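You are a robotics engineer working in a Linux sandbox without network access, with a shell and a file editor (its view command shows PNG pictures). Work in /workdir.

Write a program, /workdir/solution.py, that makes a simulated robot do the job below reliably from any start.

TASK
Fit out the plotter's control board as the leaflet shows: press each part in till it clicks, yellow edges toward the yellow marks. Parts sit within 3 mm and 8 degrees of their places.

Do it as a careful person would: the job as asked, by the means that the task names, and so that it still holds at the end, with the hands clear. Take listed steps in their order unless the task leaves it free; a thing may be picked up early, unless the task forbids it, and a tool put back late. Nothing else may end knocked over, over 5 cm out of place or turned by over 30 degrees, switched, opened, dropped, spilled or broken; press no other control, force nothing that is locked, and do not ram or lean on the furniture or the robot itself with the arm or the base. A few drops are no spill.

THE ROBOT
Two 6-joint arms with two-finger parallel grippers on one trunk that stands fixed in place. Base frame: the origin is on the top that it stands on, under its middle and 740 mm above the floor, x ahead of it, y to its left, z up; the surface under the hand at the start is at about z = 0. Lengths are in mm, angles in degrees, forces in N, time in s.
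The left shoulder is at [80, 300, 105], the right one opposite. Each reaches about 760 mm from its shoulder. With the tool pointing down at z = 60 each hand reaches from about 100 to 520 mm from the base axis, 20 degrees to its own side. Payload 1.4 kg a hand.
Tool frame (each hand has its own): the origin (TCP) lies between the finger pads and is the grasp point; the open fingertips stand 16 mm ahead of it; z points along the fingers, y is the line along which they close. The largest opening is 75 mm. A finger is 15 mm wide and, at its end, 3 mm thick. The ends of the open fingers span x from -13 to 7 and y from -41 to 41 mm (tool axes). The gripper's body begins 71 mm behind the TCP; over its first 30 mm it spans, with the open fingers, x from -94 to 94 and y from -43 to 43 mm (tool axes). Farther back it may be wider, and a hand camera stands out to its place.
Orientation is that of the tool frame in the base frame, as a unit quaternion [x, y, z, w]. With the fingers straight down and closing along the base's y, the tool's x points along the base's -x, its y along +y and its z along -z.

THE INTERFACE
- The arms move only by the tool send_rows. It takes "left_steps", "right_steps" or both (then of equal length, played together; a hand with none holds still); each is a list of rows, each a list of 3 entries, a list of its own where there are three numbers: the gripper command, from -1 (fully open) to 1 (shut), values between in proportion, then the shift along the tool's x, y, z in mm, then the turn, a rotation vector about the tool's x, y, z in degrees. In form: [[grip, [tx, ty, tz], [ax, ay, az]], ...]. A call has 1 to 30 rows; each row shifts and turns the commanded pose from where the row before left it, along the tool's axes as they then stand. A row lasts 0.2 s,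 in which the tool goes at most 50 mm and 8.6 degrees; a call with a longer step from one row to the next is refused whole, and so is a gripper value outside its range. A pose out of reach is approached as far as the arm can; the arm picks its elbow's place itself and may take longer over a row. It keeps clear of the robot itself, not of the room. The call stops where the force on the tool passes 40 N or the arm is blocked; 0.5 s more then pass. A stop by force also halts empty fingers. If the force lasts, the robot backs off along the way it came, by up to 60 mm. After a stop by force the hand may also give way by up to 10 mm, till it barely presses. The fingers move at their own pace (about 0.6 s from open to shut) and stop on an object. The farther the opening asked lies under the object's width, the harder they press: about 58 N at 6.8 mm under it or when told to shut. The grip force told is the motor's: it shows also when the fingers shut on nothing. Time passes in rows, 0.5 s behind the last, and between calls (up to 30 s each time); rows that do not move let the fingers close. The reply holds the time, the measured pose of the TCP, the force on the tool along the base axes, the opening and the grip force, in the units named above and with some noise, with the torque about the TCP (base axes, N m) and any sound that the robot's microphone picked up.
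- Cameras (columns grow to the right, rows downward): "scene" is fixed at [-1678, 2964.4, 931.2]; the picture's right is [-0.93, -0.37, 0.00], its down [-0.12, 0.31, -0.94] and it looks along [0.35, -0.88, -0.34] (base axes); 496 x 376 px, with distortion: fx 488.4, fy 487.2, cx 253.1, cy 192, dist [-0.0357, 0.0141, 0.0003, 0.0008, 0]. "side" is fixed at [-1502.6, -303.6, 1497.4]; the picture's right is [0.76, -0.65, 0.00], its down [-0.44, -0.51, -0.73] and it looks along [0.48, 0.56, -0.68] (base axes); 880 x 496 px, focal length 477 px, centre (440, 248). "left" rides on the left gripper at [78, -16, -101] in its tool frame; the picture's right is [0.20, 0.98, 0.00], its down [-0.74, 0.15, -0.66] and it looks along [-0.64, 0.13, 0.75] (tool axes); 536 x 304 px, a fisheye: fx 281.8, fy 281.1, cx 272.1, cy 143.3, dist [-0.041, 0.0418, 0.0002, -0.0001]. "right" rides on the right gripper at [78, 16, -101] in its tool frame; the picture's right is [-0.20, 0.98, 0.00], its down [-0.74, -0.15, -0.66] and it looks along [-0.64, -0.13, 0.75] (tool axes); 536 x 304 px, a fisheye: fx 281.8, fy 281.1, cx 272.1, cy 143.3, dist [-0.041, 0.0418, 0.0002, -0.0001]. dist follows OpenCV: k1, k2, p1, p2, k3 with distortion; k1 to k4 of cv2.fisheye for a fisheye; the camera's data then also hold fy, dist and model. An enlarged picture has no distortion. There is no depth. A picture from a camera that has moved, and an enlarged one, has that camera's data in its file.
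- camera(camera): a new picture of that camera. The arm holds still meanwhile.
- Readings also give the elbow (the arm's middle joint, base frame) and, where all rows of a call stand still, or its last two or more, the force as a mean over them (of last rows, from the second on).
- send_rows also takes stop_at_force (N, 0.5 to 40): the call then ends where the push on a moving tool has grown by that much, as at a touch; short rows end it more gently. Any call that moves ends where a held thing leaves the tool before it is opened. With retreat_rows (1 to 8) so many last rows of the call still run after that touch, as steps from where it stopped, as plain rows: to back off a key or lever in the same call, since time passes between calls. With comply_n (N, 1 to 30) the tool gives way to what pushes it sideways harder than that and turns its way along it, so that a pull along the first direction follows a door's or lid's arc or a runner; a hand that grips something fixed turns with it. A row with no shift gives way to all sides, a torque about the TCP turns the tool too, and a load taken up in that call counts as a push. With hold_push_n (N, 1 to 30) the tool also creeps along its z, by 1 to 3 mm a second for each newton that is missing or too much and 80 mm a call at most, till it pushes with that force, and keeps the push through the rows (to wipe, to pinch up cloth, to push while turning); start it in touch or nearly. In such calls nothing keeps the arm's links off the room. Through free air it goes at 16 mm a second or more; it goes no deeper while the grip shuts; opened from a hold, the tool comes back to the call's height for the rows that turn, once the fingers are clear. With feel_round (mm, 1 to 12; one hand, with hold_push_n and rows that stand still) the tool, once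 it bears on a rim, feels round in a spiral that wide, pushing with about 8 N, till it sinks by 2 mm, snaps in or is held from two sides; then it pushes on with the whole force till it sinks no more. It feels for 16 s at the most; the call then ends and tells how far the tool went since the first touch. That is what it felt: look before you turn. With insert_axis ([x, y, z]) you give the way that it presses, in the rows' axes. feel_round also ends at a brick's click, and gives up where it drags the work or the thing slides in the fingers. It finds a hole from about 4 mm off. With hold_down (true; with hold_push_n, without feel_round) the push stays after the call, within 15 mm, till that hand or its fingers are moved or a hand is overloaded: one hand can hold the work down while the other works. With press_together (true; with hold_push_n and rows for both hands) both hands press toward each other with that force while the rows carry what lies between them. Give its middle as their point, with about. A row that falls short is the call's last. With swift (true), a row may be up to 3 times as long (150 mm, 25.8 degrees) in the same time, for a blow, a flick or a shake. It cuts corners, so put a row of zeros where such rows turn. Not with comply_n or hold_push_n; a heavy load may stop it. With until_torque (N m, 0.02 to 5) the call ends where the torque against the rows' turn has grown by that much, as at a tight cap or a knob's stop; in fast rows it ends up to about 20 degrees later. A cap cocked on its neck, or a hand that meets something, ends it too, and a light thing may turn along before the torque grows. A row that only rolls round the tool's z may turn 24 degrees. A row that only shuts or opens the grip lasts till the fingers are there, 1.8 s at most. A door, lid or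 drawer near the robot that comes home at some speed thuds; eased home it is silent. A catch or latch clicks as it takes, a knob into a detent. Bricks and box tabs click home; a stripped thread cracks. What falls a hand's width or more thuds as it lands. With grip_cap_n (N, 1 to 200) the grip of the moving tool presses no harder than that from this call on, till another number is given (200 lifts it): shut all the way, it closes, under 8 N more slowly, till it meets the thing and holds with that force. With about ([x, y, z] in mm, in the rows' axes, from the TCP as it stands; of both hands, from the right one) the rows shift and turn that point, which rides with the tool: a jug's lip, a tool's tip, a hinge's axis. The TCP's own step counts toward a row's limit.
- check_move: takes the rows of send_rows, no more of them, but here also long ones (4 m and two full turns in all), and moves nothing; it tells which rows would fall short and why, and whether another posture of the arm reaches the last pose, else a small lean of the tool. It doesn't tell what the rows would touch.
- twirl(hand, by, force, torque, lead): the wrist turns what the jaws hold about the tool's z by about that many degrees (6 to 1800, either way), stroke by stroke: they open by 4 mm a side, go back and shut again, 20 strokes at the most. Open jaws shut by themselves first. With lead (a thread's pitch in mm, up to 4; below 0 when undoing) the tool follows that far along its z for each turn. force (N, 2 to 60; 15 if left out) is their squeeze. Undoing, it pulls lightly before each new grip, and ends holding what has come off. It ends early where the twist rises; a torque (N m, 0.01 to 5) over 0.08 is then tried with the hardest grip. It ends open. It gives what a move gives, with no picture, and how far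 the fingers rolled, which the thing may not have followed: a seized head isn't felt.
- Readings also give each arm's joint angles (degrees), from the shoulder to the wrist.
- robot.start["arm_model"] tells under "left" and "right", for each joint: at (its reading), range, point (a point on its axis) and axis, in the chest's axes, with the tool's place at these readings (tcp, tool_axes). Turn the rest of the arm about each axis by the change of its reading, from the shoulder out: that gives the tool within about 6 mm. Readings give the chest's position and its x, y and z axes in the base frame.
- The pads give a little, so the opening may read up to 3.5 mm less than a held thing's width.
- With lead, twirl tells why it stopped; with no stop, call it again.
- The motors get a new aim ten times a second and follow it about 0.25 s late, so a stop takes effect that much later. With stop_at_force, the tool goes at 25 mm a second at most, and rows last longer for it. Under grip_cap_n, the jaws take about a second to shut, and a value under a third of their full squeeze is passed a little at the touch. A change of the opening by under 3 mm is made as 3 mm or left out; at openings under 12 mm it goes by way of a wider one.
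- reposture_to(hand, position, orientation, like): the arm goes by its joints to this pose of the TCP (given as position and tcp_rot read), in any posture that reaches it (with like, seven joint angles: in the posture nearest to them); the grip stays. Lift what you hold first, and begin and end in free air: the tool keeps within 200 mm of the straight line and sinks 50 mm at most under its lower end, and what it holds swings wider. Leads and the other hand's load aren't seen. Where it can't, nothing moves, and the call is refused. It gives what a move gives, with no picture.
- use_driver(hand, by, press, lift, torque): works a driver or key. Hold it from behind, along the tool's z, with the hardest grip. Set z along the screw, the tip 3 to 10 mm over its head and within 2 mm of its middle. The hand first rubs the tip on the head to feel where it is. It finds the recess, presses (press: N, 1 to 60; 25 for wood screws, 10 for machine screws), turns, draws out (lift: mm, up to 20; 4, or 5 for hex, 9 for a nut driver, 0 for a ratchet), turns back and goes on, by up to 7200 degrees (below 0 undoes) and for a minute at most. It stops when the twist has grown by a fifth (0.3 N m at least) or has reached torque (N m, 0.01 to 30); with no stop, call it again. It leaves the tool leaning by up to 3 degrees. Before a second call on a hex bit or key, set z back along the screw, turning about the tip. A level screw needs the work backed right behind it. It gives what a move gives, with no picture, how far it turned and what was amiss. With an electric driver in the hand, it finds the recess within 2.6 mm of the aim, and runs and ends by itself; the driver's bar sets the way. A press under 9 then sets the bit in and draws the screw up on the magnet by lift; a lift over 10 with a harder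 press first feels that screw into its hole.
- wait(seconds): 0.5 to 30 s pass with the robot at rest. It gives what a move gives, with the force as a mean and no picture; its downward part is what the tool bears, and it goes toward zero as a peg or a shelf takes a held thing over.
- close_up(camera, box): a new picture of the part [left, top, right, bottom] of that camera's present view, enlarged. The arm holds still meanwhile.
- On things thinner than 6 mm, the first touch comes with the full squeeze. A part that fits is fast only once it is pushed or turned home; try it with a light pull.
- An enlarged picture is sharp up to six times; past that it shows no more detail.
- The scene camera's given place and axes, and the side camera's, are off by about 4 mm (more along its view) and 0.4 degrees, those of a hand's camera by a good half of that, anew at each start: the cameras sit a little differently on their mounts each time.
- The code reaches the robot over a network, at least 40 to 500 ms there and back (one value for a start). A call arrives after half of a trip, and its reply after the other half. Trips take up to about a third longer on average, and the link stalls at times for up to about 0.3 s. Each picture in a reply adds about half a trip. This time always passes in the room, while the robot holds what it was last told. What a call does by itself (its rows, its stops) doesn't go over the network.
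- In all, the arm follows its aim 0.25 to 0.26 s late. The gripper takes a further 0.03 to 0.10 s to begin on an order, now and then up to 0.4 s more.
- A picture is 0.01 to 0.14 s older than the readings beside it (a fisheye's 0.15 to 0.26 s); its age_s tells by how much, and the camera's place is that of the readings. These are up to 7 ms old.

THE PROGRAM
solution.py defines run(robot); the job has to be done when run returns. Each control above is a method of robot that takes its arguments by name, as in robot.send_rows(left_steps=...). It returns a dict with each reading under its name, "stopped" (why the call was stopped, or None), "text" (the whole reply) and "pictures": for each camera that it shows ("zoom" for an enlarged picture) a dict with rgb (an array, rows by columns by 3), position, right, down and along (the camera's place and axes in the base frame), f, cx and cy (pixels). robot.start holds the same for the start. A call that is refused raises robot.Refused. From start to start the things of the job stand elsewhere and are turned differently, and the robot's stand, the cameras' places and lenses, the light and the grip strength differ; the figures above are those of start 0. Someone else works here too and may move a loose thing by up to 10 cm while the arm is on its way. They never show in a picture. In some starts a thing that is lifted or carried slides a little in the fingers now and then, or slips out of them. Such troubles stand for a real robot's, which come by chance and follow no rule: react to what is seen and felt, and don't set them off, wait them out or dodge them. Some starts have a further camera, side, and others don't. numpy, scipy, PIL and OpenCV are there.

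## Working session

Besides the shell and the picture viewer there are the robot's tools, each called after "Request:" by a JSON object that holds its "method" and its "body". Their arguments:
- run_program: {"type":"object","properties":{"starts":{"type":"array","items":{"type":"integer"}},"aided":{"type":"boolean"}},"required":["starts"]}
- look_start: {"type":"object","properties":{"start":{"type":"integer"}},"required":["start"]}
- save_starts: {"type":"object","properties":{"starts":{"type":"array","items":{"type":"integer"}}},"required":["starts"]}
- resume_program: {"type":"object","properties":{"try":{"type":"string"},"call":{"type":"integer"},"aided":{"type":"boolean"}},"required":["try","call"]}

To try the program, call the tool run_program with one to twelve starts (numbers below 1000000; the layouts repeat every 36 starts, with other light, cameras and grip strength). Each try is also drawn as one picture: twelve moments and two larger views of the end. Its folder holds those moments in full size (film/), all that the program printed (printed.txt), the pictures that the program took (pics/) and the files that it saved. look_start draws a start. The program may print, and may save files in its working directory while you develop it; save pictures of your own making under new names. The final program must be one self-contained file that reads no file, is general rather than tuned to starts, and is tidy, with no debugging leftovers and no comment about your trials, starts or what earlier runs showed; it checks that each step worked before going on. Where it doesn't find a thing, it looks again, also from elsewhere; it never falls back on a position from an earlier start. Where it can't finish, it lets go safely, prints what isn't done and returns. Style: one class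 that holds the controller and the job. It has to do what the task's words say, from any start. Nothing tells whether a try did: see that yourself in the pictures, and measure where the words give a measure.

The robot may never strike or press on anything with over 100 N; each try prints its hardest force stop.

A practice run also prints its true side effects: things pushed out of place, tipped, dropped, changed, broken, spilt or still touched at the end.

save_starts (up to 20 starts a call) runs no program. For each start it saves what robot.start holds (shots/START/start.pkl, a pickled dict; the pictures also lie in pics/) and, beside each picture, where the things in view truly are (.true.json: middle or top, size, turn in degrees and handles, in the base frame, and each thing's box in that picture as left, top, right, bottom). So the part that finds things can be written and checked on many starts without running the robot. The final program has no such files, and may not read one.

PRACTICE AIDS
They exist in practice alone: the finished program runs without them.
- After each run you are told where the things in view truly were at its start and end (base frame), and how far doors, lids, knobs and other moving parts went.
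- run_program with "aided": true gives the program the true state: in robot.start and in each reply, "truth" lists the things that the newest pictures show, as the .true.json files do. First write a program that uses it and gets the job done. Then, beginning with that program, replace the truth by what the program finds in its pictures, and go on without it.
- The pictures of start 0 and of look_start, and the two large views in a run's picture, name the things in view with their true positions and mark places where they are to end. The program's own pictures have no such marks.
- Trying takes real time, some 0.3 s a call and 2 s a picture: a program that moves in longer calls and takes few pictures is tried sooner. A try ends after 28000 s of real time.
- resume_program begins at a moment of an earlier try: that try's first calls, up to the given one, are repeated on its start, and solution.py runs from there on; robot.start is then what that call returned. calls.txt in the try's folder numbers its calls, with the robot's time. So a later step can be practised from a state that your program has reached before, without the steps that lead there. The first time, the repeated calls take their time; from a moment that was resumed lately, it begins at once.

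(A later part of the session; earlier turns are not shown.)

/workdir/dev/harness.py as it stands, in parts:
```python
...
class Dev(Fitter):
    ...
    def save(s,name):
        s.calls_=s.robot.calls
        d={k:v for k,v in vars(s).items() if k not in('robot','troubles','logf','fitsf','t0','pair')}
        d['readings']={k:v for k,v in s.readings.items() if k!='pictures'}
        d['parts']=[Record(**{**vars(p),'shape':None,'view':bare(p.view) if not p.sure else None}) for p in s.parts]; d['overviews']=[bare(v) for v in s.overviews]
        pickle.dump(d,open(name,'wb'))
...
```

View /workdir/runs/049_start153/film.png

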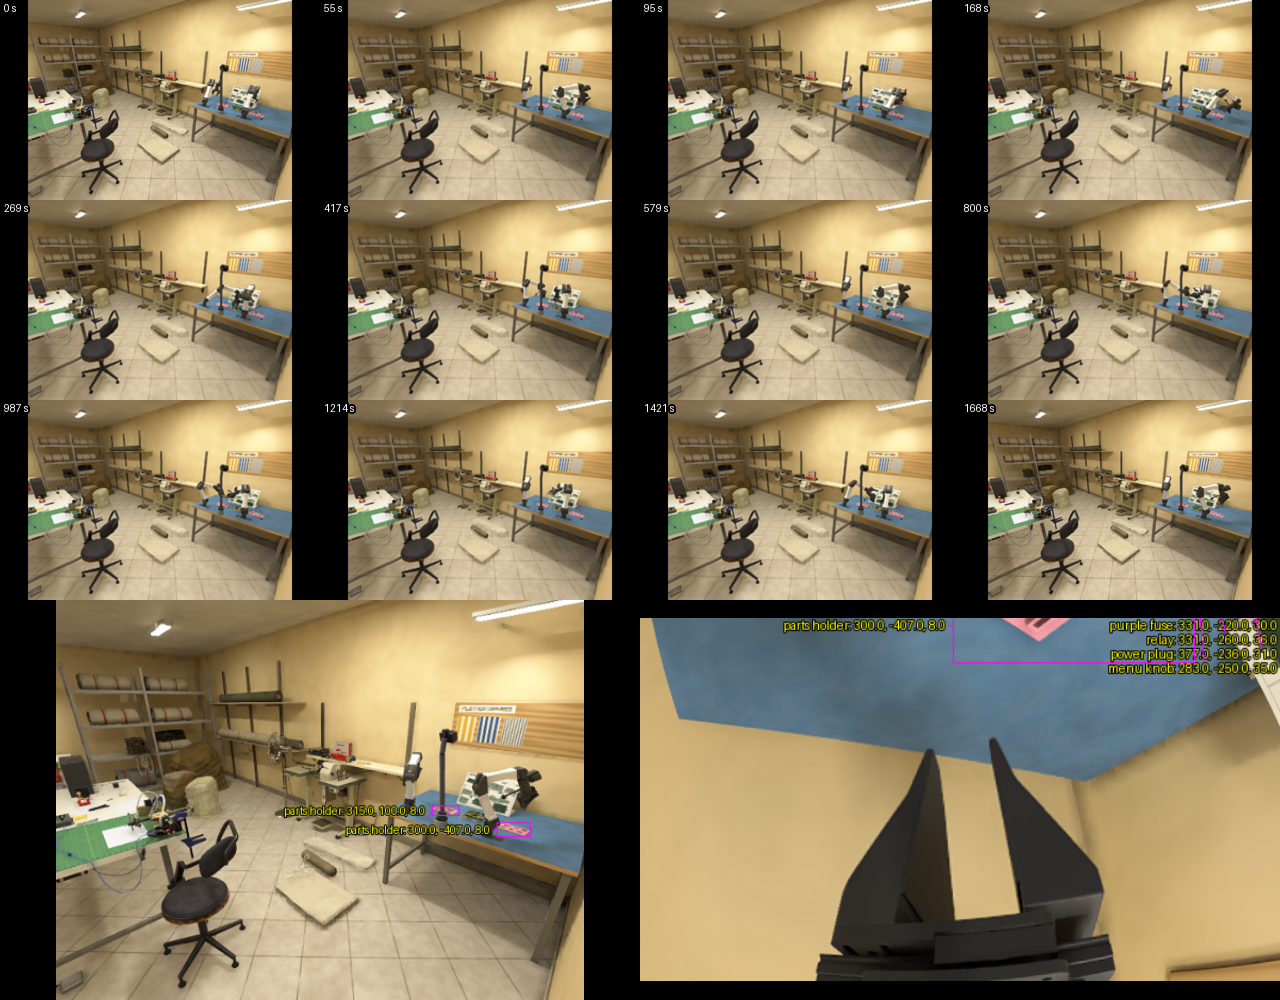

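```bash
cd /workdir; for s in 144 153 158 160 162; do echo $s; ls runs/049_start$s/pics/*.png | sed 's/.*\///' | sort -n | tail -6 | tr '\n' ' '; echo; tail -n 12 runs/049_start$s/log.txt | cut -c1-160; done; cat src/q_fit.py
```

```text
144
1044_zoom.png 1054_zoom.png 1055_zoom.png 1075_zoom.png 1076_zoom.png 1085_zoom.png 
[1650 c995 v211]     land 4 astray 0.62 0.4,-1.1 1.1,-3.3 2.5,-2.3 2.1,-1.5 1.5,-1.5
[1650 c997 v213]     fit b 0.81 0.78 p 0.66 rel [-2.1  0.8 10.9] [ 0.2  0.3 -0. ] held [-0.2 -0.3 -0.1] F [-0.2, 0.4, 5.9]
[1673 c1015 v213]     land 9 astray 0.62 0.4,-0.9 -0.2,-0.8 -0.6,-1.1 1.1,-2.5 1.1,-2.3 1.1,-2.7 1.0,-2.7 0.5,-2.8 0.9,-2.6
[1673 c1017 v215]     fit b 0.82 0.78 p 0.65 rel [ 0.1 -0.5  3.3] [-0.3 -0.6 -0. ] held [-0. -0. -0.] F [1.1, 0.4, 1.5]
[1676 c1019 v215]     bear [ -0.  -0. -14.] [-0.3 -0.2 -4.3] [0.0, 0.4, 11.3]
[1676 c1021 v215]   >> heard: snap
[1677 c1021 v215]     bear [ -0.  -0. -22.] [-0.3 -0.4 -1.8] [0.0, 1.1, 19.9]
[1681 c1026 v216]   confirm 11 True fit 0.69 col 0.64 yel 0 sh 1.00 n146 -
[1681 c1026 v216] FINISH NoneType: None

[1691 c1029 v216] DONE [0, 1, 2, 3, 4, 5, 6, 7, 8, 9, 10, 11]
[1691 c1029 v216] END cpu 141 real 1741 mem 258
153
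1238_zoom.png 1242_zoom.png 1243_zoom.png 1259_zoom.png 1260_zoom.png 1270_zoom.png 
[1628 c1175 v249]     inspect fit 0.60 col 0.84 yel 0 sh 0.89 n77 [ 0.2  0.  -0.3 -0.1 -0.1 -0. ] y1.0
[1631 c1177 v249]     watch 2 d 420 el 0.45 own el 0.82 cos -0.06
[1632 c1180 v251]     fit b 0.77 0.66 p 0.71 rel [-0.6 -1.6 22.5] [ 0. -0.  0.] held [-0.3 -0.2  0.1] F [-0.3, -0.5, 0.9]
[1652 c1195 v251]     land 7 astray 1.02 0.4,-0.5 -0.5,0.3 -0.8,0.8 1.1,1.5 -0.7,1.6 -0.8,1.9 -1.0,1.7 -1.0,1.7
[1652 c1197 v253]     fit b 0.74 0.66 p 0.64 rel [ 0.3 -0.1  5.8] [-0.1  0.1  0.2] held [ 0.2 -0.   0.2] F [-0.5, -0.7, 1.3]
[1652 c1198 v253]   >> heard: snap
[1654 c1198 v253]     bear [ -0.  -0. -14.] [-0.  -0.1 -7.2] [0.2, -0.3, 6.2]
[1664 c1206 v254]   confirm 11 True fit 0.69 col 0.80 yel 0 sh 1.00 n141 -
[1664 c1206 v254] FINISH NoneType: None

[1668 c1207 v254] DONE [0, 1, 2, 3, 4, 5, 6, 7, 8, 9, 10, 11]
[1668 c1207 v254] END cpu 176 real 1888 mem 410
158
1471_zoom.png 1475_zoom.png 1476_zoom.png 1490_zoom.png 1491_zoom.png 1497_zoom.png 
[4518 c1394 v255]     inspect fit 0.74 col 0.86 yel 0 sh 0.89 n79 [ 0.  -0.   0.  -0.1  0.   0. ] y1.0
[4523 c1396 v255]     watch 2 d 270 el 0.32 own el 0.84 cos 0.73
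[4524 c1399 v257]     fit b 0.84 0.81 p 0.71 rel [ 0.2  1.5 23.5] [ 0.5 -0.1  0.3] held [-0.1  0.1  0. ] F [-0.1, -0.1, 1.4]
[4546 c1412 v257]     land 6 astray 0.96 0.5,-0.7 0.9,-1.8 1.1,-2.5 1.3,-3.3 1.2,-3.1 1.4,-3.1 1.2,-3.3
[4546 c1414 v259]     fit b 0.86 0.82 p 0.68 rel [-0.2 -0.5  4.1] [-0.2  0.3 -0.2] held [ 0.2  0.1 -0.1] F [-0.7, 0.3, 0.7]
[4546 c1415 v259]   >> heard: snap
[4549 c1415 v259]     bear [ -0.  -0. -14.] [ 0.4  0.  -5.3] [-0.2, -0.1, 10.1]
[4554 c1420 v260]   confirm 11 True fit 0.72 col 0.64 yel 0 sh 1.00 n145 -
[4554 c1420 v260] FINISH NoneType: None

[4563 c1423 v260] DONE [0, 1, 2, 3, 4, 5, 6, 7, 8, 9, 10, 11]
[4563 c1423 v260] END cpu 185 real 3069 mem 408
160
1095_zoom.png 1099_zoom.png 1100_zoom.png 1126_zoom.png 1127_zoom.png 1133_zoom.png 
[1413 c1034 v224]     inspect fit 0.78 col 0.87 yel 0 sh 0.88 n74 [ 0.1  0.1 -0.2  0.  -0.   0. ] y1.0
[1419 c1036 v224]     watch 2 d 269 el 0.36 own el 0.83 cos 0.52
[1420 c1039 v226]     fit b 0.86 0.79 p 0.78 rel [-0.8  2.2 26.7] [ 0.2 -0.5  0.1] held [ 0.8  0.1 -1. ] F [-0.1, 0.1, 1.2]
[1452 c1064 v226]     land 12 astray 0.94 -0.6,-1.2 -1.1,-2.2 -1.8,-2.9 -1.6,-3.0 -2.0,-3.1 -1.6,-4.0 0.2,-0.8 -0.3,-1.0 0.5,-0.4 0.7,-0.8 0.6,-0.7 0.3,-0.6 -0.
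[1452 c1066 v228]     fit b 0.87 0.75 p 0.73 rel [-0.2  0.1  7.1] [ 0.4 -0.1 -0.3] held [-0.1 -0.1 -0. ] F [-0.4, 0.2, 1.0]
[1452 c1067 v228]   >> heard: snap
[1454 c1067 v228]     bear [ -0.  -0. -14.] [ 0.1 -0.7 -8.8] [0.5, 2.0, 6.9]
[1458 c1072 v229]   confirm 11 True fit 0.74 col 0.57 yel 0 sh 1.00 n140 -
[1458 c1072 v229] FINISH NoneType: None

[1467 c1075 v229] DONE [0, 1, 2, 3, 4, 5, 6, 7, 8, 9, 10, 11]
[1467 c1075 v229] END cpu 149 real 1642 mem 347
162
1378_zoom.png 1382_zoom.png 1383_zoom.png 1387_zoom.png 1388_zoom.png 1394_zoom.png 
[2959 c1312 v243]     inspect fit 0.74 col 0.83 yel 0 sh 0.88 n77 [ 0.2  0.1 -0.3 -0.1 -0.  -0. ] y1.0
[2966 c1314 v243]     watch 2 d 269 el 0.32 own el 0.83 cos 0.51
[2967 c1317 v245]     fit b 0.86 0.83 p 0.74 rel [ 0.   0.6 23. ] [-0.4  0.1  0. ] held [-0.2 -0.1  0.2] F [-0.2, -0.1, 0.5]
[2972 c1320 v245]     land 1 astray 0.76 -0.2,0.3 -1.0,0.1
[2972 c1322 v247]     fit b 0.86 0.84 p 0.73 rel [-0.1  0.2  4.3] [ 0.   0.7 -0. ] held [-0.  -0.1  0. ] F [0.0, 0.0, 1.3]
[2972 c1323 v247]   >> heard: snap
[2974 c1323 v247]     bear [ -0.  -0. -14.] [ 0.3 -0.4 -6.4] [-0.7, -0.1, 7.9]
[2978 c1328 v248]   confirm 11 True fit 0.71 col 0.67 yel 0 sh 1.00 n142 -
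[2978 c1328 v248] FINISH NoneType: None

[2988 c1331 v248] DONE [0, 1, 2, 3, 4, 5, 6, 7, 8, 9, 10, 11]
[2988 c1331 v248] END cpu 175 real 2385 mem 324
    # ------------------------------------------------------------ fitting parts

    def watch(self, part, T):
        """Brings the other camera to where it sees the held part at T, across the line of sight of the hand's own.
        Returns the hands whose cameras have it in view."""
        hand, other, point = part.hand, OTHER[part.hand], carry(T, part.shape.centre)
        low, high = backward(self.arm[hand], shift(np.outer((0, 30), Z)) @ T @ inv(part.held))
        postures = np.array([low, high, low - 30 * jacobian(self.arm[hand], low) @ Z / STIFFNESS])
        arm, raised = self.arm_solids(hand, low), self.arm_solids(hand, high)
        own, corners = unit(point - carry(T @ inv(part.held), self.mount[hand][:3, 3])), carry(T, part.shape.corners)
        options = np.concatenate([self.vantages(other, point, distance, (18, 60), 2500) for distance in (215, 270, 340, 420)])
        options = options[(self.clearance(other, options, np.r_[arm, raised]) > 32) & (apart(other, options, postures) > 30)]
        eyes, solids = (forward(self.arm[other], options) @ self.mount[other])[:, :3, 3], np.r_[arm, near(self.lying(), point, 60)]
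        cost = 30 * (unit(point - eyes) @ own) ** 2 + norm(point - eyes) / 30 + self.effort(other, options)
        best = np.argsort(cost)[:120]
        cost = cost[best] + [40 * hidden(eye, corners, solids, -.5).mean() for eye in eyes[best]]
        for k in best[np.argsort(cost)[:3]]:
            with suppress(Setback):
                self.travel(other, options[k])
                return hand, other
        return hand,

    def sight_socket(self, hand, seat):
        """A close look at a socket, and the board's place as this hand finds it."""
        view = self.picture(hand, carry(self.board @ seat, 12 * Z), 62)
        masked = self.masked(view, with_board=False)
        found = refine(board_shape(), [masked], belief(self.board, 2.5, .4), reaches=(14, 10, 6, 4, 3, 2))
        if found.fit < .5:
            found = hunt(board_shape(), masked, belief(self.board, 4, .6))
        if found.fit < .45:
            raise Setback('the socket is not to be seen')
        return view, found.T

    def on_board(self, view, board, part):
        """The view with the board and the other parts as things that may hide this one."""
        view = self.masked(view, part, False)
        view.blockers = np.r_[view.blockers, near(placed(board, board_shape().solids), middle(part), 45)]
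        return view

    def sight_fit(self, part, seat, hands, doubt=1):
        """Finds with these hands' cameras how the part sits in the fingers, and where its seat is for the hand that has it."""
        (own, board), views = self.sight_socket(part.hand, seat), []
        for hand in hands[1:]:
            with suppress(Setback):
                other, seen = self.sight_socket(hand, seat)
                other.eye = board @ inv(seen) @ other.eye
                views.append(other)
        known = belief(own.tool @ part.held, doubt, 1.5 * doubt)
        part.T = known.T
        views = [self.on_board(view, board, part) for view in (own, *views)]
        found = refine(part.shape, views, known, reaches=(8, 5, 3, 2, 2))
        if doubt > 1 or found.fit < .6:
            for first, second in itertools.permutations(views * 2 if len(views) == 1 else views):
                start = hunt(part.shape, second, loosened(hunt(part.shape, first, known), 1.5, 1.5)).T
                found = max(found, refine(part.shape, views, known, start, (5, 3, 2, 2)), key=lambda each: each.fit)
        if found.fit < .45:
            raise Setback('the part does not sit in the fingers as it should')
        part.T = found.T
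        same = all(right_way_round(part, part.T, view) for view in views)
        part.held = inv(own.tool) @ part.T
        if not same:
            raise Setback('the part is the wrong way round')
        return board @ seat

    def land(self, part, goal, drifts, tolerance):
        """Sets the held part on its socket's rim, again and again till it comes to stand right above the goal.
        Each aim allows for the drifts that there were before."""
        hand, foot, rim = part.hand, part.held[:3, 3], KINDS[part.kind].shoulder
        for count in range(16):
            aim = nudge(shift(rim * Z) @ goal @ inv(part.held), -np.mean(drifts, 0) * (1, 1, 0, 1, 1, 1), foot)
            rise = carry(aim, foot)[2] + 3 - carry(self.tool(hand), foot)[2]
            self.follow(hand, backward(self.arm[hand], np.array([shift(rise * Z) @ self.tool(hand), shift(3 * Z) @ aim, aim])))
            self.bear(hand, self.joints(hand), -6 * Z, 2)
            drifts.append(difference(self.tool(hand), aim, foot))
            part.T = self.tool(hand) @ part.held
            if astray(part, goal) < tolerance + .04 * count:
                return

    def press(self, hand):
        """Presses straight down, ever harder, till there is a click."""
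        start = self.tool(hand)
        for force in np.unique(np.minimum((14, 22, 28, 34), strength(self.arm[hand], self.joints(hand)))):
            joints = backward(self.arm[hand], shift((self.tool(hand) - start)[2, 3] * Z) @ start)
            if not self.bear(hand, joints, -force * Z, 4) or self.clicked:
                break
        self.anchor(hand)

    def insert(self, part, step, seat):
        """Brings the held part over its socket and presses it in."""
        hand, rim, goal = part.hand, KINDS[part.kind].shoulder, self.board @ seat
        self.park(OTHER[hand])
        self.travel(hand, backward(self.arm[hand], shift(0, 0, headroom(part.shape, goal)) @ goal @ inv(part.held)))
        self.check_hold(part)
        if not self.inspect(hand, part, (1, .4, 1, 1, 3, 1)):
            raise Setback('the part is the wrong way round')
        hands = self.watch(part, shift(0, 0, rim) @ goal)
        self.glide(hand, shift(0, 0, rim + 14) @ goal @ inv(part.held))
        goal, self.clicked = self.sight_fit(part, seat, hands, 2), False
        aim, aside, presses = shift(0, 0, rim + 3) @ goal @ inv(part.held), np.zeros(2), 0
        self.glide(hand, aim, 5)
        drifts = [difference(self.tool(hand), aim, part.held[:3, 3])]
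        for count in range(12):
            self.land(part, shift(*aside, 0) @ goal, drifts, .5 if count else .8)
            goal = self.sight_fit(part, seat, hands)
            if astray(part, shift(*aside, 0) @ goal) < .75 + .06 * count or entered(part, goal):
                self.press(hand)
                goal = goal if self.clicked else self.sight_fit(part, seat, hands, 2)
                if self.clicked or presses and entered(part, goal):
                    self.let_go(part)
                    return self.confirm(part, step, seat)
                presses += 1
                aside = (.3 + .15 * presses) * unit(self.random.normal(0, .4, 2) - (part.T - goal)[:2, 3])
            if presses > 5:
                break
        self.lift(hand, HOVER)
        raise Setback(f'the {part.kind} does not go in')

    def confirm(self, part, step, seat):
        """Looks whether a part that has clicked sits home in its socket. Otherwise it counts as loose, to be taken anew."""
        eyes = []
        for _ in range(4 * self.clicked):
            view, board = self.sight_socket(self.face(middle(part), eyes), seat)
            found = rated(part.shape, self.on_board(view, board, part), board @ seat @ shift(Z), (.5, .5, 2), 3)
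            error = inv(board @ seat) @ found.T
            if found.good and norm(error[:3, 3]) < 2.5 and error[2, 2] > np.cos(np.radians(6)):
                part.T, part.step = self.board @ seat, step
                return
            eyes.append(view.eye[:3, 3])
        raise Setback(f'the {part.kind} does not sit in its socket')

    # ------------------------------------------------------------ the job

    def in_the_way(self, goal, part):
        """A loose part that lies too near to where another is to go."""
        corners = carry(goal, np.r_[part.shape.corners, [part.shape.centre]])
        return next((other for other in self.loose() if other is not part
                     and min(gap(corners, placed(other.T, other.shape.solids)).min(),
                             gap(carry(other.T, other.shape.corners), placed(goal, part.shape.solids)).min()) < 12), None)

    def deliver(self, part, step):
        """Makes the next move with a held part: fits it, or gets a better hold for that."""
        seats, way = seats_of(*STEPS[step]), one_way(inv(part.held), part.width + .8)
        part.moves += 1
        if part.moves > 6:
            return self.set_aside(part)
        goals = self.board @ seats
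        direct = self.placing(part.hand, part, way, goals)[:, 0] + 25 * part.misses
        if direct.min() > 45:
            relays = self.relays(part, goals, 800)
            costs = self.prospects(part.hand, part, way, goals, relays)[1][0]
            if costs.min(initial=np.inf) < direct.min() and self.pass_on(part, relays[OTHER[part.hand]], costs):
                return
        if direct.min() > 100:
            return self.set_aside(part)
        part.misses += 1
        self.insert(part, step, seats[direct.argmin()])

    def fetch(self, choice, goals):
        """Takes the handiest of some parts for a goal. Where none can be brought there, moves one to a better place."""
        for count, places in (60, goals), (250, goals), (60, self.resting_places(choice[0], 12)):
            relays = self.relays(choice[0], places, count)
            (_, hand, way), part = min(((self.pickup(part, places, relays, count), part) for part in choice), key=lambda plan: plan[0][0])
            if hand and self.setbacks % 5 < 4:
                return self.take(hand, part, way)
        self.setbacks += 1
        self.shove(part)

    def advance(self, step):
        """Makes the next move toward one of the leaflet's steps."""
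        kind, goals = STEPS[step][0], self.board @ seats_of(*STEPS[step])
        held = next((part for part in self.parts if part.hand), None)
        choice = [part for part in self.loose() if part.kind == kind]
        stuck = [part for part in self.loose() if self.jammed(part)]
        if held:
            wanted = held.kind == kind and not self.in_the_way(goals[0], held)
            return self.deliver(held, step) if wanted else self.set_aside(held)
        if stuck:
            return self.ease(min(stuck, key=lambda part: way_out(part.kind, inv(self.board) @ part.T)))
        if not choice:
            self.search()
            raise Setback(f'no {kind} is to be found')
        other = self.in_the_way(goals[0], new_part(kind, goals[0]))
        if other and other.kind != kind:
            return self.fetch([other], self.resting_places(other, 12))
        self.fetch([other] if other else choice, goals)

    def recover(self):
        """Lifts the hands clear and looks again for the parts that are in doubt."""
        for hand in SIDE:
            if hand in self.unsure:
                self.anchor(hand)
            rise = CRUISE + 10 - self.tool(hand)[2, 3]
            if rise > 12:
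                with suppress(Setback):
                    self.lift(hand, rise)
        doubtful = [part for part in self.loose() if not part.sure]
        for part in doubtful:
            self.forget(part)
        for part in doubtful:
            with suppress(Setback):
                found = self.examine(np.minimum(middle(part), (np.inf, np.inf, 30)), [part.kind], ())[0]
                if found:
                    self.study(found)
        if doubtful and self.missing():
            self.search(middle(doubtful[0]))

    def accomplish(self, step):
        """Works toward a step till it is done, and tries anew after setbacks."""
        self.setbacks = self.shoves = 0
        for _ in range(200):
            if any(part.step == step for part in self.parts):
                return
            if self.readings['time'] > TIME_LIMIT:
                raise Setback('the time is up')
            try:
                self.recover()
                self.advance(step)
            except self.troubles:
                self.setbacks += 1
                if self.setbacks > 20:
                    raise
        raise Setback(f'the {STEPS[step][0]} gets no nearer to its socket')

    def finish(self):
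        """Leaves the hands empty and clear."""
        for _ in range(3):
            with suppress(*self.troubles):
                for part in self.parts:
                    if part.hand:
                        self.set_aside(part)
        for hand in SIDE:
            for _ in range(3):
                with suppress(*self.troubles):
                    self.park(hand)

    def work(self):
        try:
            self.calibrate()
            self.search()
            for step in range(len(STEPS)):
                self.accomplish(step)
        except Exception as trouble:
            print('Stopped:', trouble)
        self.finish()
        for step in sorted(set(range(len(STEPS))) - {part.step for part in self.parts}):
            print(f'Not done: step {step + 1}, the {STEPS[step][0]}.')
```

```bash
cd /workdir; grep -h "confirm" runs/049_start{144,153,158,160,162}/log.txt | awk '{print $3,$5,$6,$8}' | tr '\n' ';' | cut -c1-2500; echo; cat dev/full.py | head -40; python3 - <<'E'
from PIL import Image
import glob,os
ims=[]
for s in (144,153,158,160,162):
    f=sorted(glob.glob(f'/workdir/runs/049_start{s}/pics/*.png'), key=lambda p:int(os.path.basename(p).split('_')[0]))
    kinds=set(os.path.basename(p).split('_')[1] for p in f); print(s,kinds)
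    ims.append(Image.open(f[-1]).convert('RGB'))
print([i.size for i in ims])
E
```

```text
v63] 0 True 0.76;v74] 1 True 0.90;v88] 2 True 0.80;v102] 3 True 0.78;v116] 4 True 0.80;v132] 5 True 0.78;v147] 6 True 0.64;v161] 7 True 0.79;v175] 8 True 0.83;v189] 9 True 0.82;v205] 10 True 0.81;v216] 11 True 0.69;v54] 0 True 0.82;v65] 1 True 0.87;v81] 2 True 0.78;v97] 3 True 0.78;v114] 4 True 0.78;v147] 5 True 0.82;v167] 6 True 0.75;v183] 7 True 0.76;v202] 8 True 0.83;v221] 9 True 0.80;v245] 10 True 0.76;v254] 11 True 0.69;v87] 0 True 0.69;v98] 1 True 0.91;v116] 2 True 0.80;v130] 3 True 0.81;v167] 4 True 0.81;v181] 5 True 0.85;v195] 6 True 0.78;v209] 7 True 0.81;v223] 8 True 0.75;v237] 9 True 0.77;v251] 10 True 0.85;v260] 11 True 0.72;v62] 0 True 0.83;v73] 1 True 0.90;v87] 2 True 0.85;v101] 3 True 0.84;v117] 4 True 0.84;v136] 5 True 0.90;v154] 6 True 0.77;v168] 7 True 0.71;v184] 8 True 0.84;v198] 9 True 0.90;v220] 10 True 0.86;v229] 11 True 0.74;v76] 0 True 0.80;v85] 1 True 0.88;v99] 2 True 0.80;v121] 3 True 0.85;v135] 4 True 0.86;v149] 5 True 0.87;v172] 6 True 0.71;v192] 7 True 0.88;v206] 8 True 0.84;v220] 9 True 0.77;v239] 10 True 0.87;v248] 11 True 0.71;

import sys; sys.path.insert(0,'/workdir/dev')
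from dv import *
ims=[]; d=None
for i in sys.argv[3:]:
    if ':' in i: d,i=i.split(':'); fits=stream(f'/workdir/runs/{d}/fits.pkl')
    i=int(i); v=load(f'/workdir/runs/{d}/view{i:03d}.pkl'); it=[(SH(k),T) for n,k,T,_ in fits if n==i and np.isfinite(T).all()]
    v.rgb=(255*(v.rgb/255)**float(os.environ.get('G',.7))).astype('u1')
    ims.append(draw(v,[] if os.environ.get('RAW') else it[-1:],float(sys.argv[2]),f'{d[-2:]}:{i}',.7))
    if it and os.environ.get('REL'): print(i,(inv(it[-1][1])@v.tool)[:3].T.ravel())
tile(ims,int(sys.argv[1]))
144 {'right.png', 'left.png', 'scene.png', 'zoom.png', 'side.png'}
153 {'right.png', 'left.png', 'scene.png', 'zoom.png', 'side.png'}
158 {'right.png', 'left.png', 'scene.png', 'zoom.png', 'side.png'}
160 {'right.png', 'left.png', 'scene.png', 'zoom.png', 'side.png'}
162 {'right.png', 'left.png', 'scene.png', 'zoom.png', 'side.png'}
[(536, 536), (536, 536), (536, 536), (536, 536), (536, 536)]
```

```bash
cd /workdir; for s in 144 153 158 160 162; do ls runs/049_start$s/pics/ | grep -v zoom | grep png | sort -n | tail -4 | tr '\n' ' '; echo; done
python3 - <<'E'
from PIL import Image
import glob,os
W=Image.new('RGB',(5*400,2*400))
for k,s in enumerate((144,153,158,160,162)):
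    f=sorted(glob.glob(f'/workdir/runs/049_start{s}/pics/*zoom.png'), key=lambda p:int(os.path.basename(p).split('_')[0]))
    W.paste(Image.open(f[-1]).convert('RGB').resize((400,400)),(400*k,0))
    W.paste(Image.open(f[-2]).convert('RGB').resize((400,400)),(400*k,400))
W.save('/tmp/a.png')
E
```

```text
093_left.png 107_right.png 110_left.png 114_right.png 
031_right.png 035_right.png 041_right.png 120_right.png 
119_left.png 122_right.png 130_left.png 506_left.png 
104_right.png 113_right.png 117_left.png 119_left.png 
104_left.png 112_right.png 122_right.png 1024_right.png 
```

View /tmp/a.png

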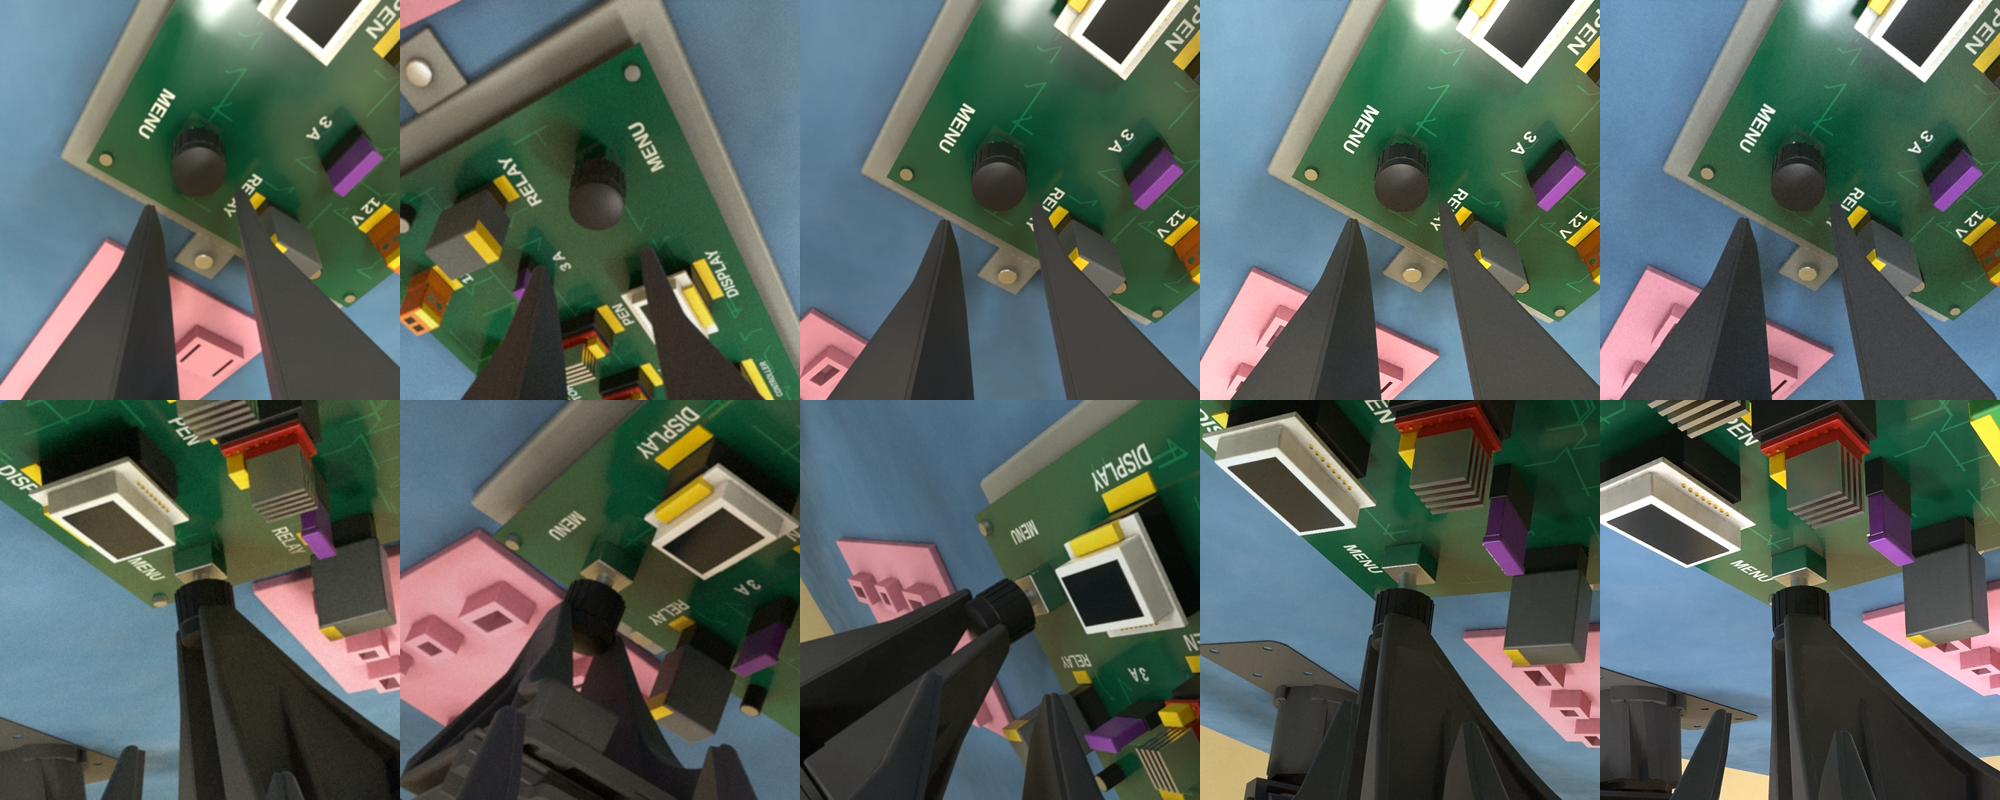

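```bash
cd /workdir/dev; RAW=1 python3 full.py 5 0.75 049_start144:204 049_start153:244 049_start158:250 049_start160:219 049_start162:238 049_start144:188 049_start153:220 049_start158:236 049_start160:197 049_start162:219 049_start144:174 049_start153:53 049_start158:222 049_start160:183 049_start162:205
```

```text
(no output)
```

View /tmp/a.png

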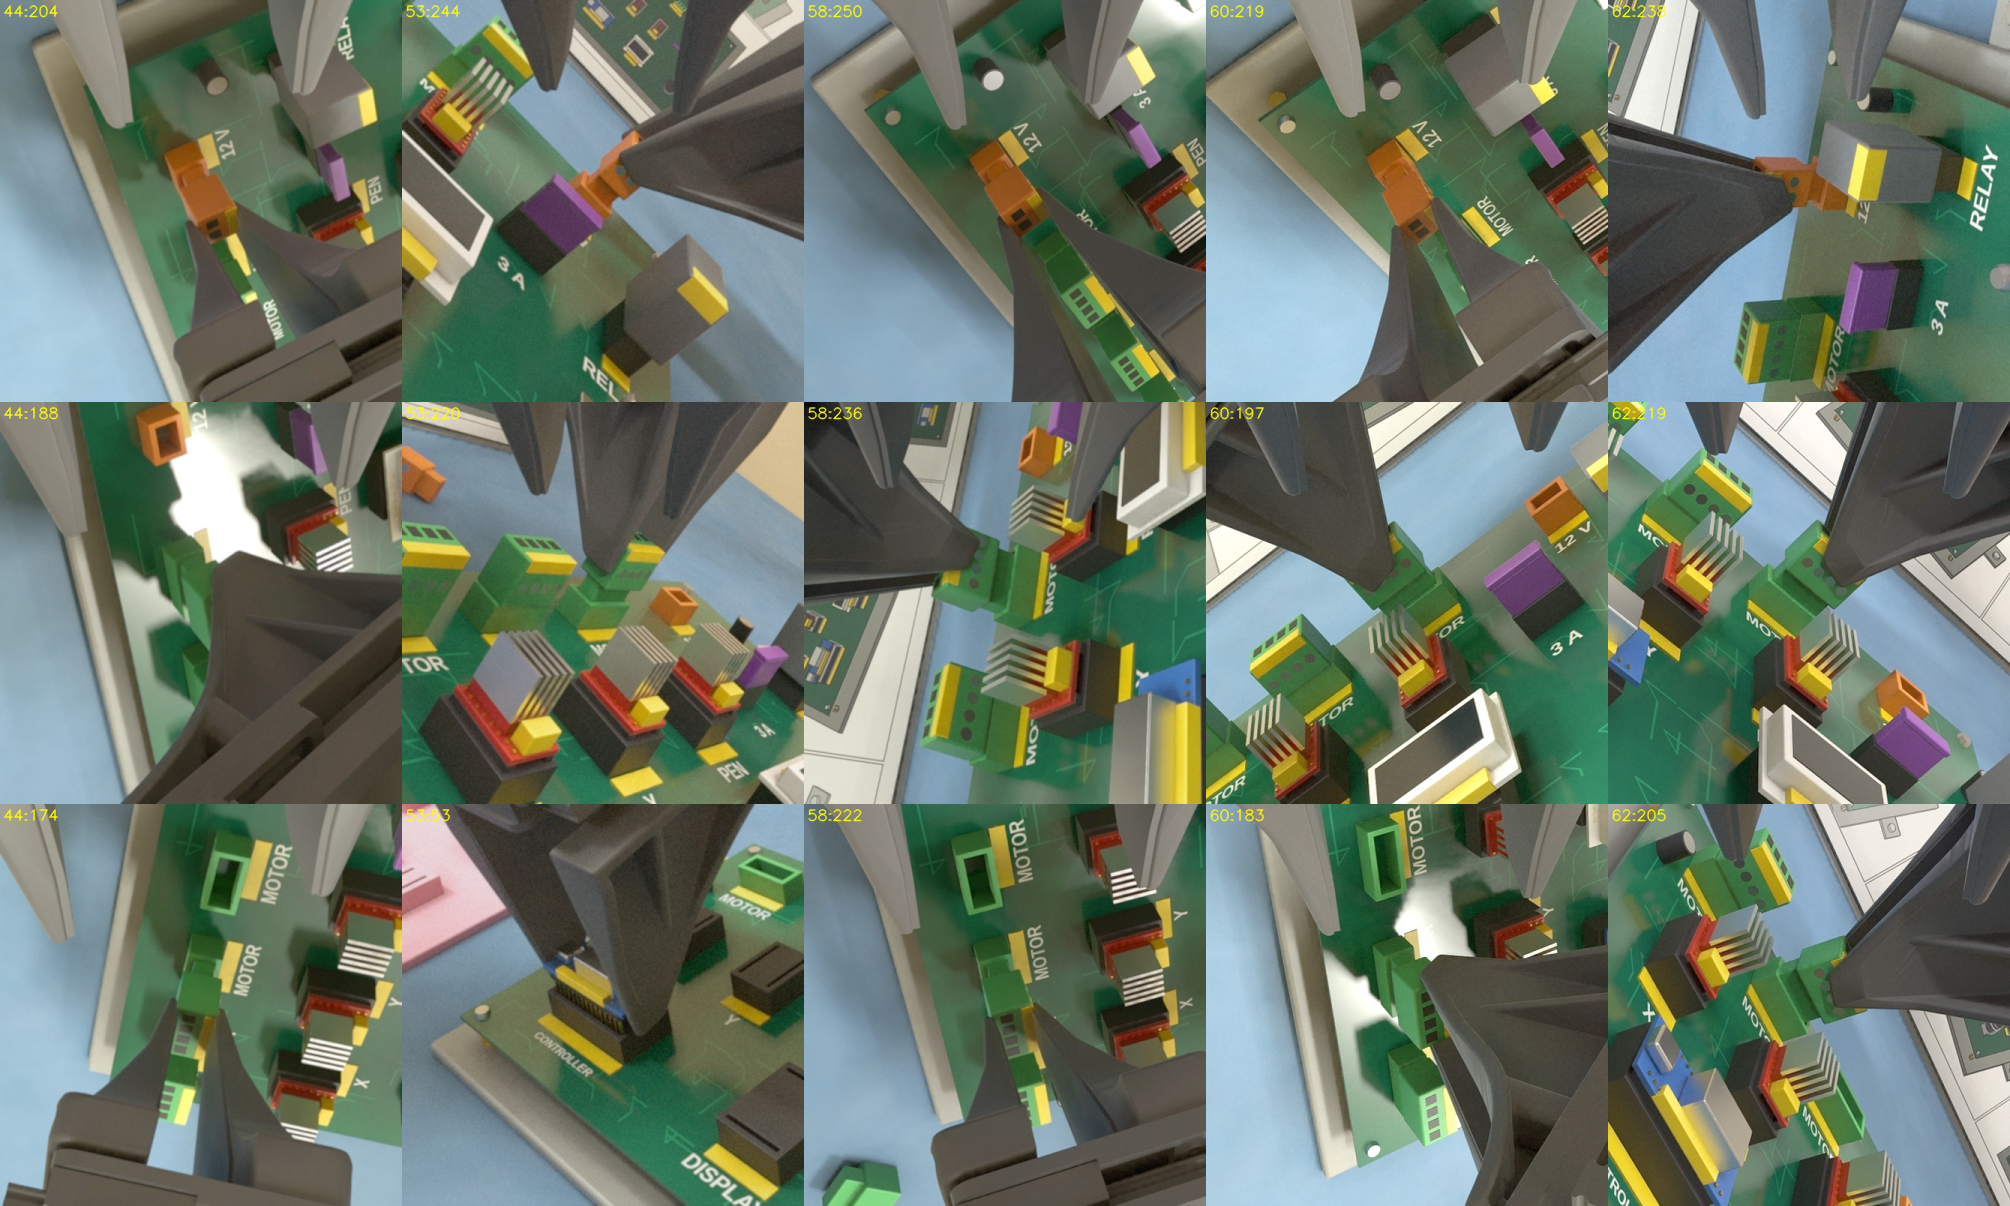

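```bash
cd /workdir; grep -h "END cpu" runs/049_start*/log.txt | tr '\n' ' '; echo; awk -F'[][ ]' '$2>=1180 && $2<=1470' runs/049_start155/log.txt | cut -c1-190 | head -70
```

```text
[1691 c1029 v216] END cpu 141 real 1741 mem 258 [1954 c1403 v306] END cpu 258 real 2196 mem 301 [1732 c1236 v256] END cpu 164 real 1927 mem 254 [2445 c1298 v255] END cpu 191 real 2279 mem 410 [1668 c1207 v254] END cpu 176 real 1888 mem 410 [2040 c1397 v303] END cpu 256 real 2134 mem 407 [1775 c1312 v286] END cpu 198 real 2046 mem 256 [3561 c1383 v263] END cpu 188 real 2749 mem 262 [4563 c1423 v260] END cpu 185 real 3069 mem 408 [2508 c1297 v261] END cpu 188 real 2224 mem 256 [1467 c1075 v229] END cpu 149 real 1642 mem 347 [2988 c1331 v248] END cpu 175 real 2385 mem 324 
[1191 c800 v166] examine [180.  75.   9.] ['relay'] best 1.15 relay [179  75   7] up[ 1. -0. -0.] low -1.1 y1.0 | -
[1194 c802 v167]   study ok relay [181  74   9] up[ 1. -0. -0.] low 0.1 y2.5 | -
[1194 c802 v167] STEP 6 relay cpu 132 real 1344
[1194 c802 v167]   take left relay [181  74   9] up[ 1. -0. -0.] low 0.1 y2.5 | - w 22.2 cost 46 down -0.88
[1206 c806 v168]     track fit 0.54 col -0.26 yel -5 sh 1.00 n324 [0. 0. 0. 0. 0. 0.]
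[1206 c806 v168]   SETBACK Setback('the part is not where it was') ['advance', 'fetch', 'take', 'take', 'track', 'track']
[1209 c808 v169] examine [181.  74.   9.] ['relay'] best 0.74 relay [179  75   9] up[-1.  0. -0.] low 0.7 y0.3 | -
[1216 c812 v171]   study ok relay [181  74   8] up[ 1. -0. -0.] low -0.4 y1.8 | -
[1216 c812 v171] STEP 6 relay cpu 138 real 1366
[1216 c812 v171]   take left relay [181  74   8] up[ 1. -0. -0.] low -0.4 y1.8 | - w 22.2 cost 46 down -0.88
[1225 c815 v172]     track fit 0.55 col -0.06 yel -7 sh 1.00 n325 [ 0.  0.  0. -0.  0. -0.]
[1225 c815 v172]   SETBACK Setback('the part is not where it was') ['advance', 'fetch', 'take', 'take', 'track', 'track']
[1225 c816 v173] examine [181.  74.   8.] ['relay'] best 0.60 NONE -
[1225 c816 v173] search (array([180.8,  74. ,   8. ]),)
[1231 c819 v174] overlook left [181. -98. 325.]
[1235 c821 v175] overlook left [402. 256. 324.]
[1238 c823 v176] examine [180.  74.  12.] ['relay'] best 1.14 relay [180  73   9] up[ 1.  0. -0.] low 1.0 y1.0 | -
[1250 c828 v178]   study ok relay [180  74  10] up[ 1. -0. -0.] low 1.7 y2.5 | -
[1250 c828 v178] searched; missing {} holders [0, 1]
[1250 c828 v178] STEP 6 relay cpu 147 real 1401
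[1250 c828 v178]   take left relay [180  74  10] up[ 1. -0. -0.] low 1.7 y2.5 | - w 22.2 cost 47 down -0.87
[1260 c832 v179]     track fit 0.53 col -0.32 yel -8 sh 1.00 n325 [ 0.  0.  0. -0.  0. -0.]
[1260 c832 v179]   SETBACK Setback('the part is not where it was') ['advance', 'fetch', 'take', 'take', 'track', 'track']
[1260 c833 v180] examine [180.  74.  10.] ['relay'] best 0.37 NONE -
[1260 c833 v180] search (array([179.8,  74.4,   9.8]),)
[1268 c835 v181] overlook left [382. 214. 314.]
[1271 c837 v182] examine [183.  74.  12.] ['relay'] best 1.14 relay [181  73  11] up[ 1.  0. -0.] low 2.4 y1.0 | -
[1275 c839 v183]   study ok relay [180  73   9] up[1. 0. 0.] low 0.7 y2.5 | -
[1275 c839 v183] searched; missing {} holders [0, 1]
[1275 c839 v183] STEP 6 relay cpu 154 real 1425
[1275 c839 v183]   take left relay [180  73   9] up[1. 0. 0.] low 0.7 y2.5 | - w 22.2 cost 47 down -0.86
[1280 c842 v184]     track fit 0.58 col -0.08 yel -3 sh 1.00 n326 [0. 0. 0. 0. 0. 0.]
[1280 c842 v184]   SETBACK Setback('the part is not where it was') ['advance', 'fetch', 'take', 'take', 'track', 'track']
[1280 c843 v185] examine [180.  73.   9.] ['relay'] best 0.52 NONE -
[1280 c843 v185] search (array([179.5,  73.5,   8.6]),)
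[1288 c845 v186] overlook left [268. 185. 321.]
[1290 c847 v187] examine [183.  71.  12.] ['relay'] best 0.99 relay [179  75  10] up[ 1. -0.  0.] low 1.9 y0.1 | -
[1294 c849 v188]   study ok relay [182  74   8] up[ 1. -0.  0.] low 0.2 y2.0 | -
[1294 c849 v188] searched; missing {} holders [0, 1]
[1294 c849 v188] STEP 6 relay cpu 161 real 1447
[1294 c849 v188]   shove 1 relay [182  74   8] up[ 1. -0.  0.] low 0.2 y2.0 | -
[1312 c852 v188]     pokes left 350
[1312 c852 v188]     pokes right 299
[1317 c854 v189]     track fit 0.55 col 0.42 yel -0 sh 1.00 n294 [-1.9 -0.3 -0.6 -0.7  0.2 -0.6]
[1336 c869 v190] examine [171. 130.   8.] ['relay'] best 0.57 NONE -
[1336 c869 v190] search (array([170.8, 129.6,   7.5]),)
[1342 c871 v191] overlook left [284. 395. 360.]
[1347 c873 v192] examine [183. 119.  12.] ['relay'] best 1.03 relay [182 118   9] up[ 1. -0.  0.] low 0.7 y1.0 | -
[1361 c878 v194]   study ok relay [180 117   9] up[ 1. -0. -0.] low 0.8 y2.5 | -
[1361 c878 v194] searched; missing {} holders [0, 1]
[1361 c878 v194] STEP 6 relay cpu 180 real 1511
[1361 c878 v194]   take left relay [180 117   9] up[ 1. -0. -0.] low 0.8 y2.5 | - w 22.2 cost 48 down -0.87
[1374 c882 v195]     track fit 0.51 col -0.19 yel -7 sh 1.00 n324 [ 0.  0.  0. -0. -0. -0.]
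[1374 c882 v195]   SETBACK Setback('the part is not where it was') ['advance', 'fetch', 'take', 'take', 'track', 'track']
[1374 c883 v196] examine [180. 117.   9.] ['relay'] best 0.51 NONE -
[1374 c883 v196] search (array([180. , 117.3,   8.9]),)
[1379 c885 v197] overlook left [  1.  86. 280.]
[1382 c887 v198] examine [183. 116.  12.] ['relay'] best 0.57 NONE -
[1390 c890 v199] overlook right [335. -82. 272.]
[1397 c893 v200] examine [183. 119.  12.] ['relay'] best 0.99 relay [180 118   9] up[ 1. -0.  0.] low 1.0 y0.9 | -
[1406 c896 v201]   study ok relay [179 117   8] up[ 1.  0. -0.] low 0.1 y2.5 | -
[1406 c896 v201] searched; missing {} holders [0, 1]
[1406 c896 v201] STEP 6 relay cpu 188 real 1553
[1406 c896 v201]   take left relay [179 117   8] up[ 1.  0. -0.] low 0.1 y2.5 | - w 22.2 cost 49 down -0.87
[1416 c900 v202]     track fit 0.52 col -0.16 yel -7 sh 1.00 n324 [ 0.  0.  0. -0. -0.  0.]
[1416 c900 v202]   SETBACK Setback('the part is not where it was') ['advance', 'fetch', 'take', 'take', 'track', 'track']
[1416 c901 v203] examine [179. 117.   8.] ['relay'] best 0.41 NONE -
[1416 c901 v203] search (array([179.1, 117. ,   7.9]),)
[1421 c903 v204] overlook left [ 64. 186. 259.]
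[1421 c904 v205] examine [183. 116.  12.] ['relay'] best 0.98 relay [181 117   8] up[ 1. -0.  0.] low 0.4 y0.3 | -
```

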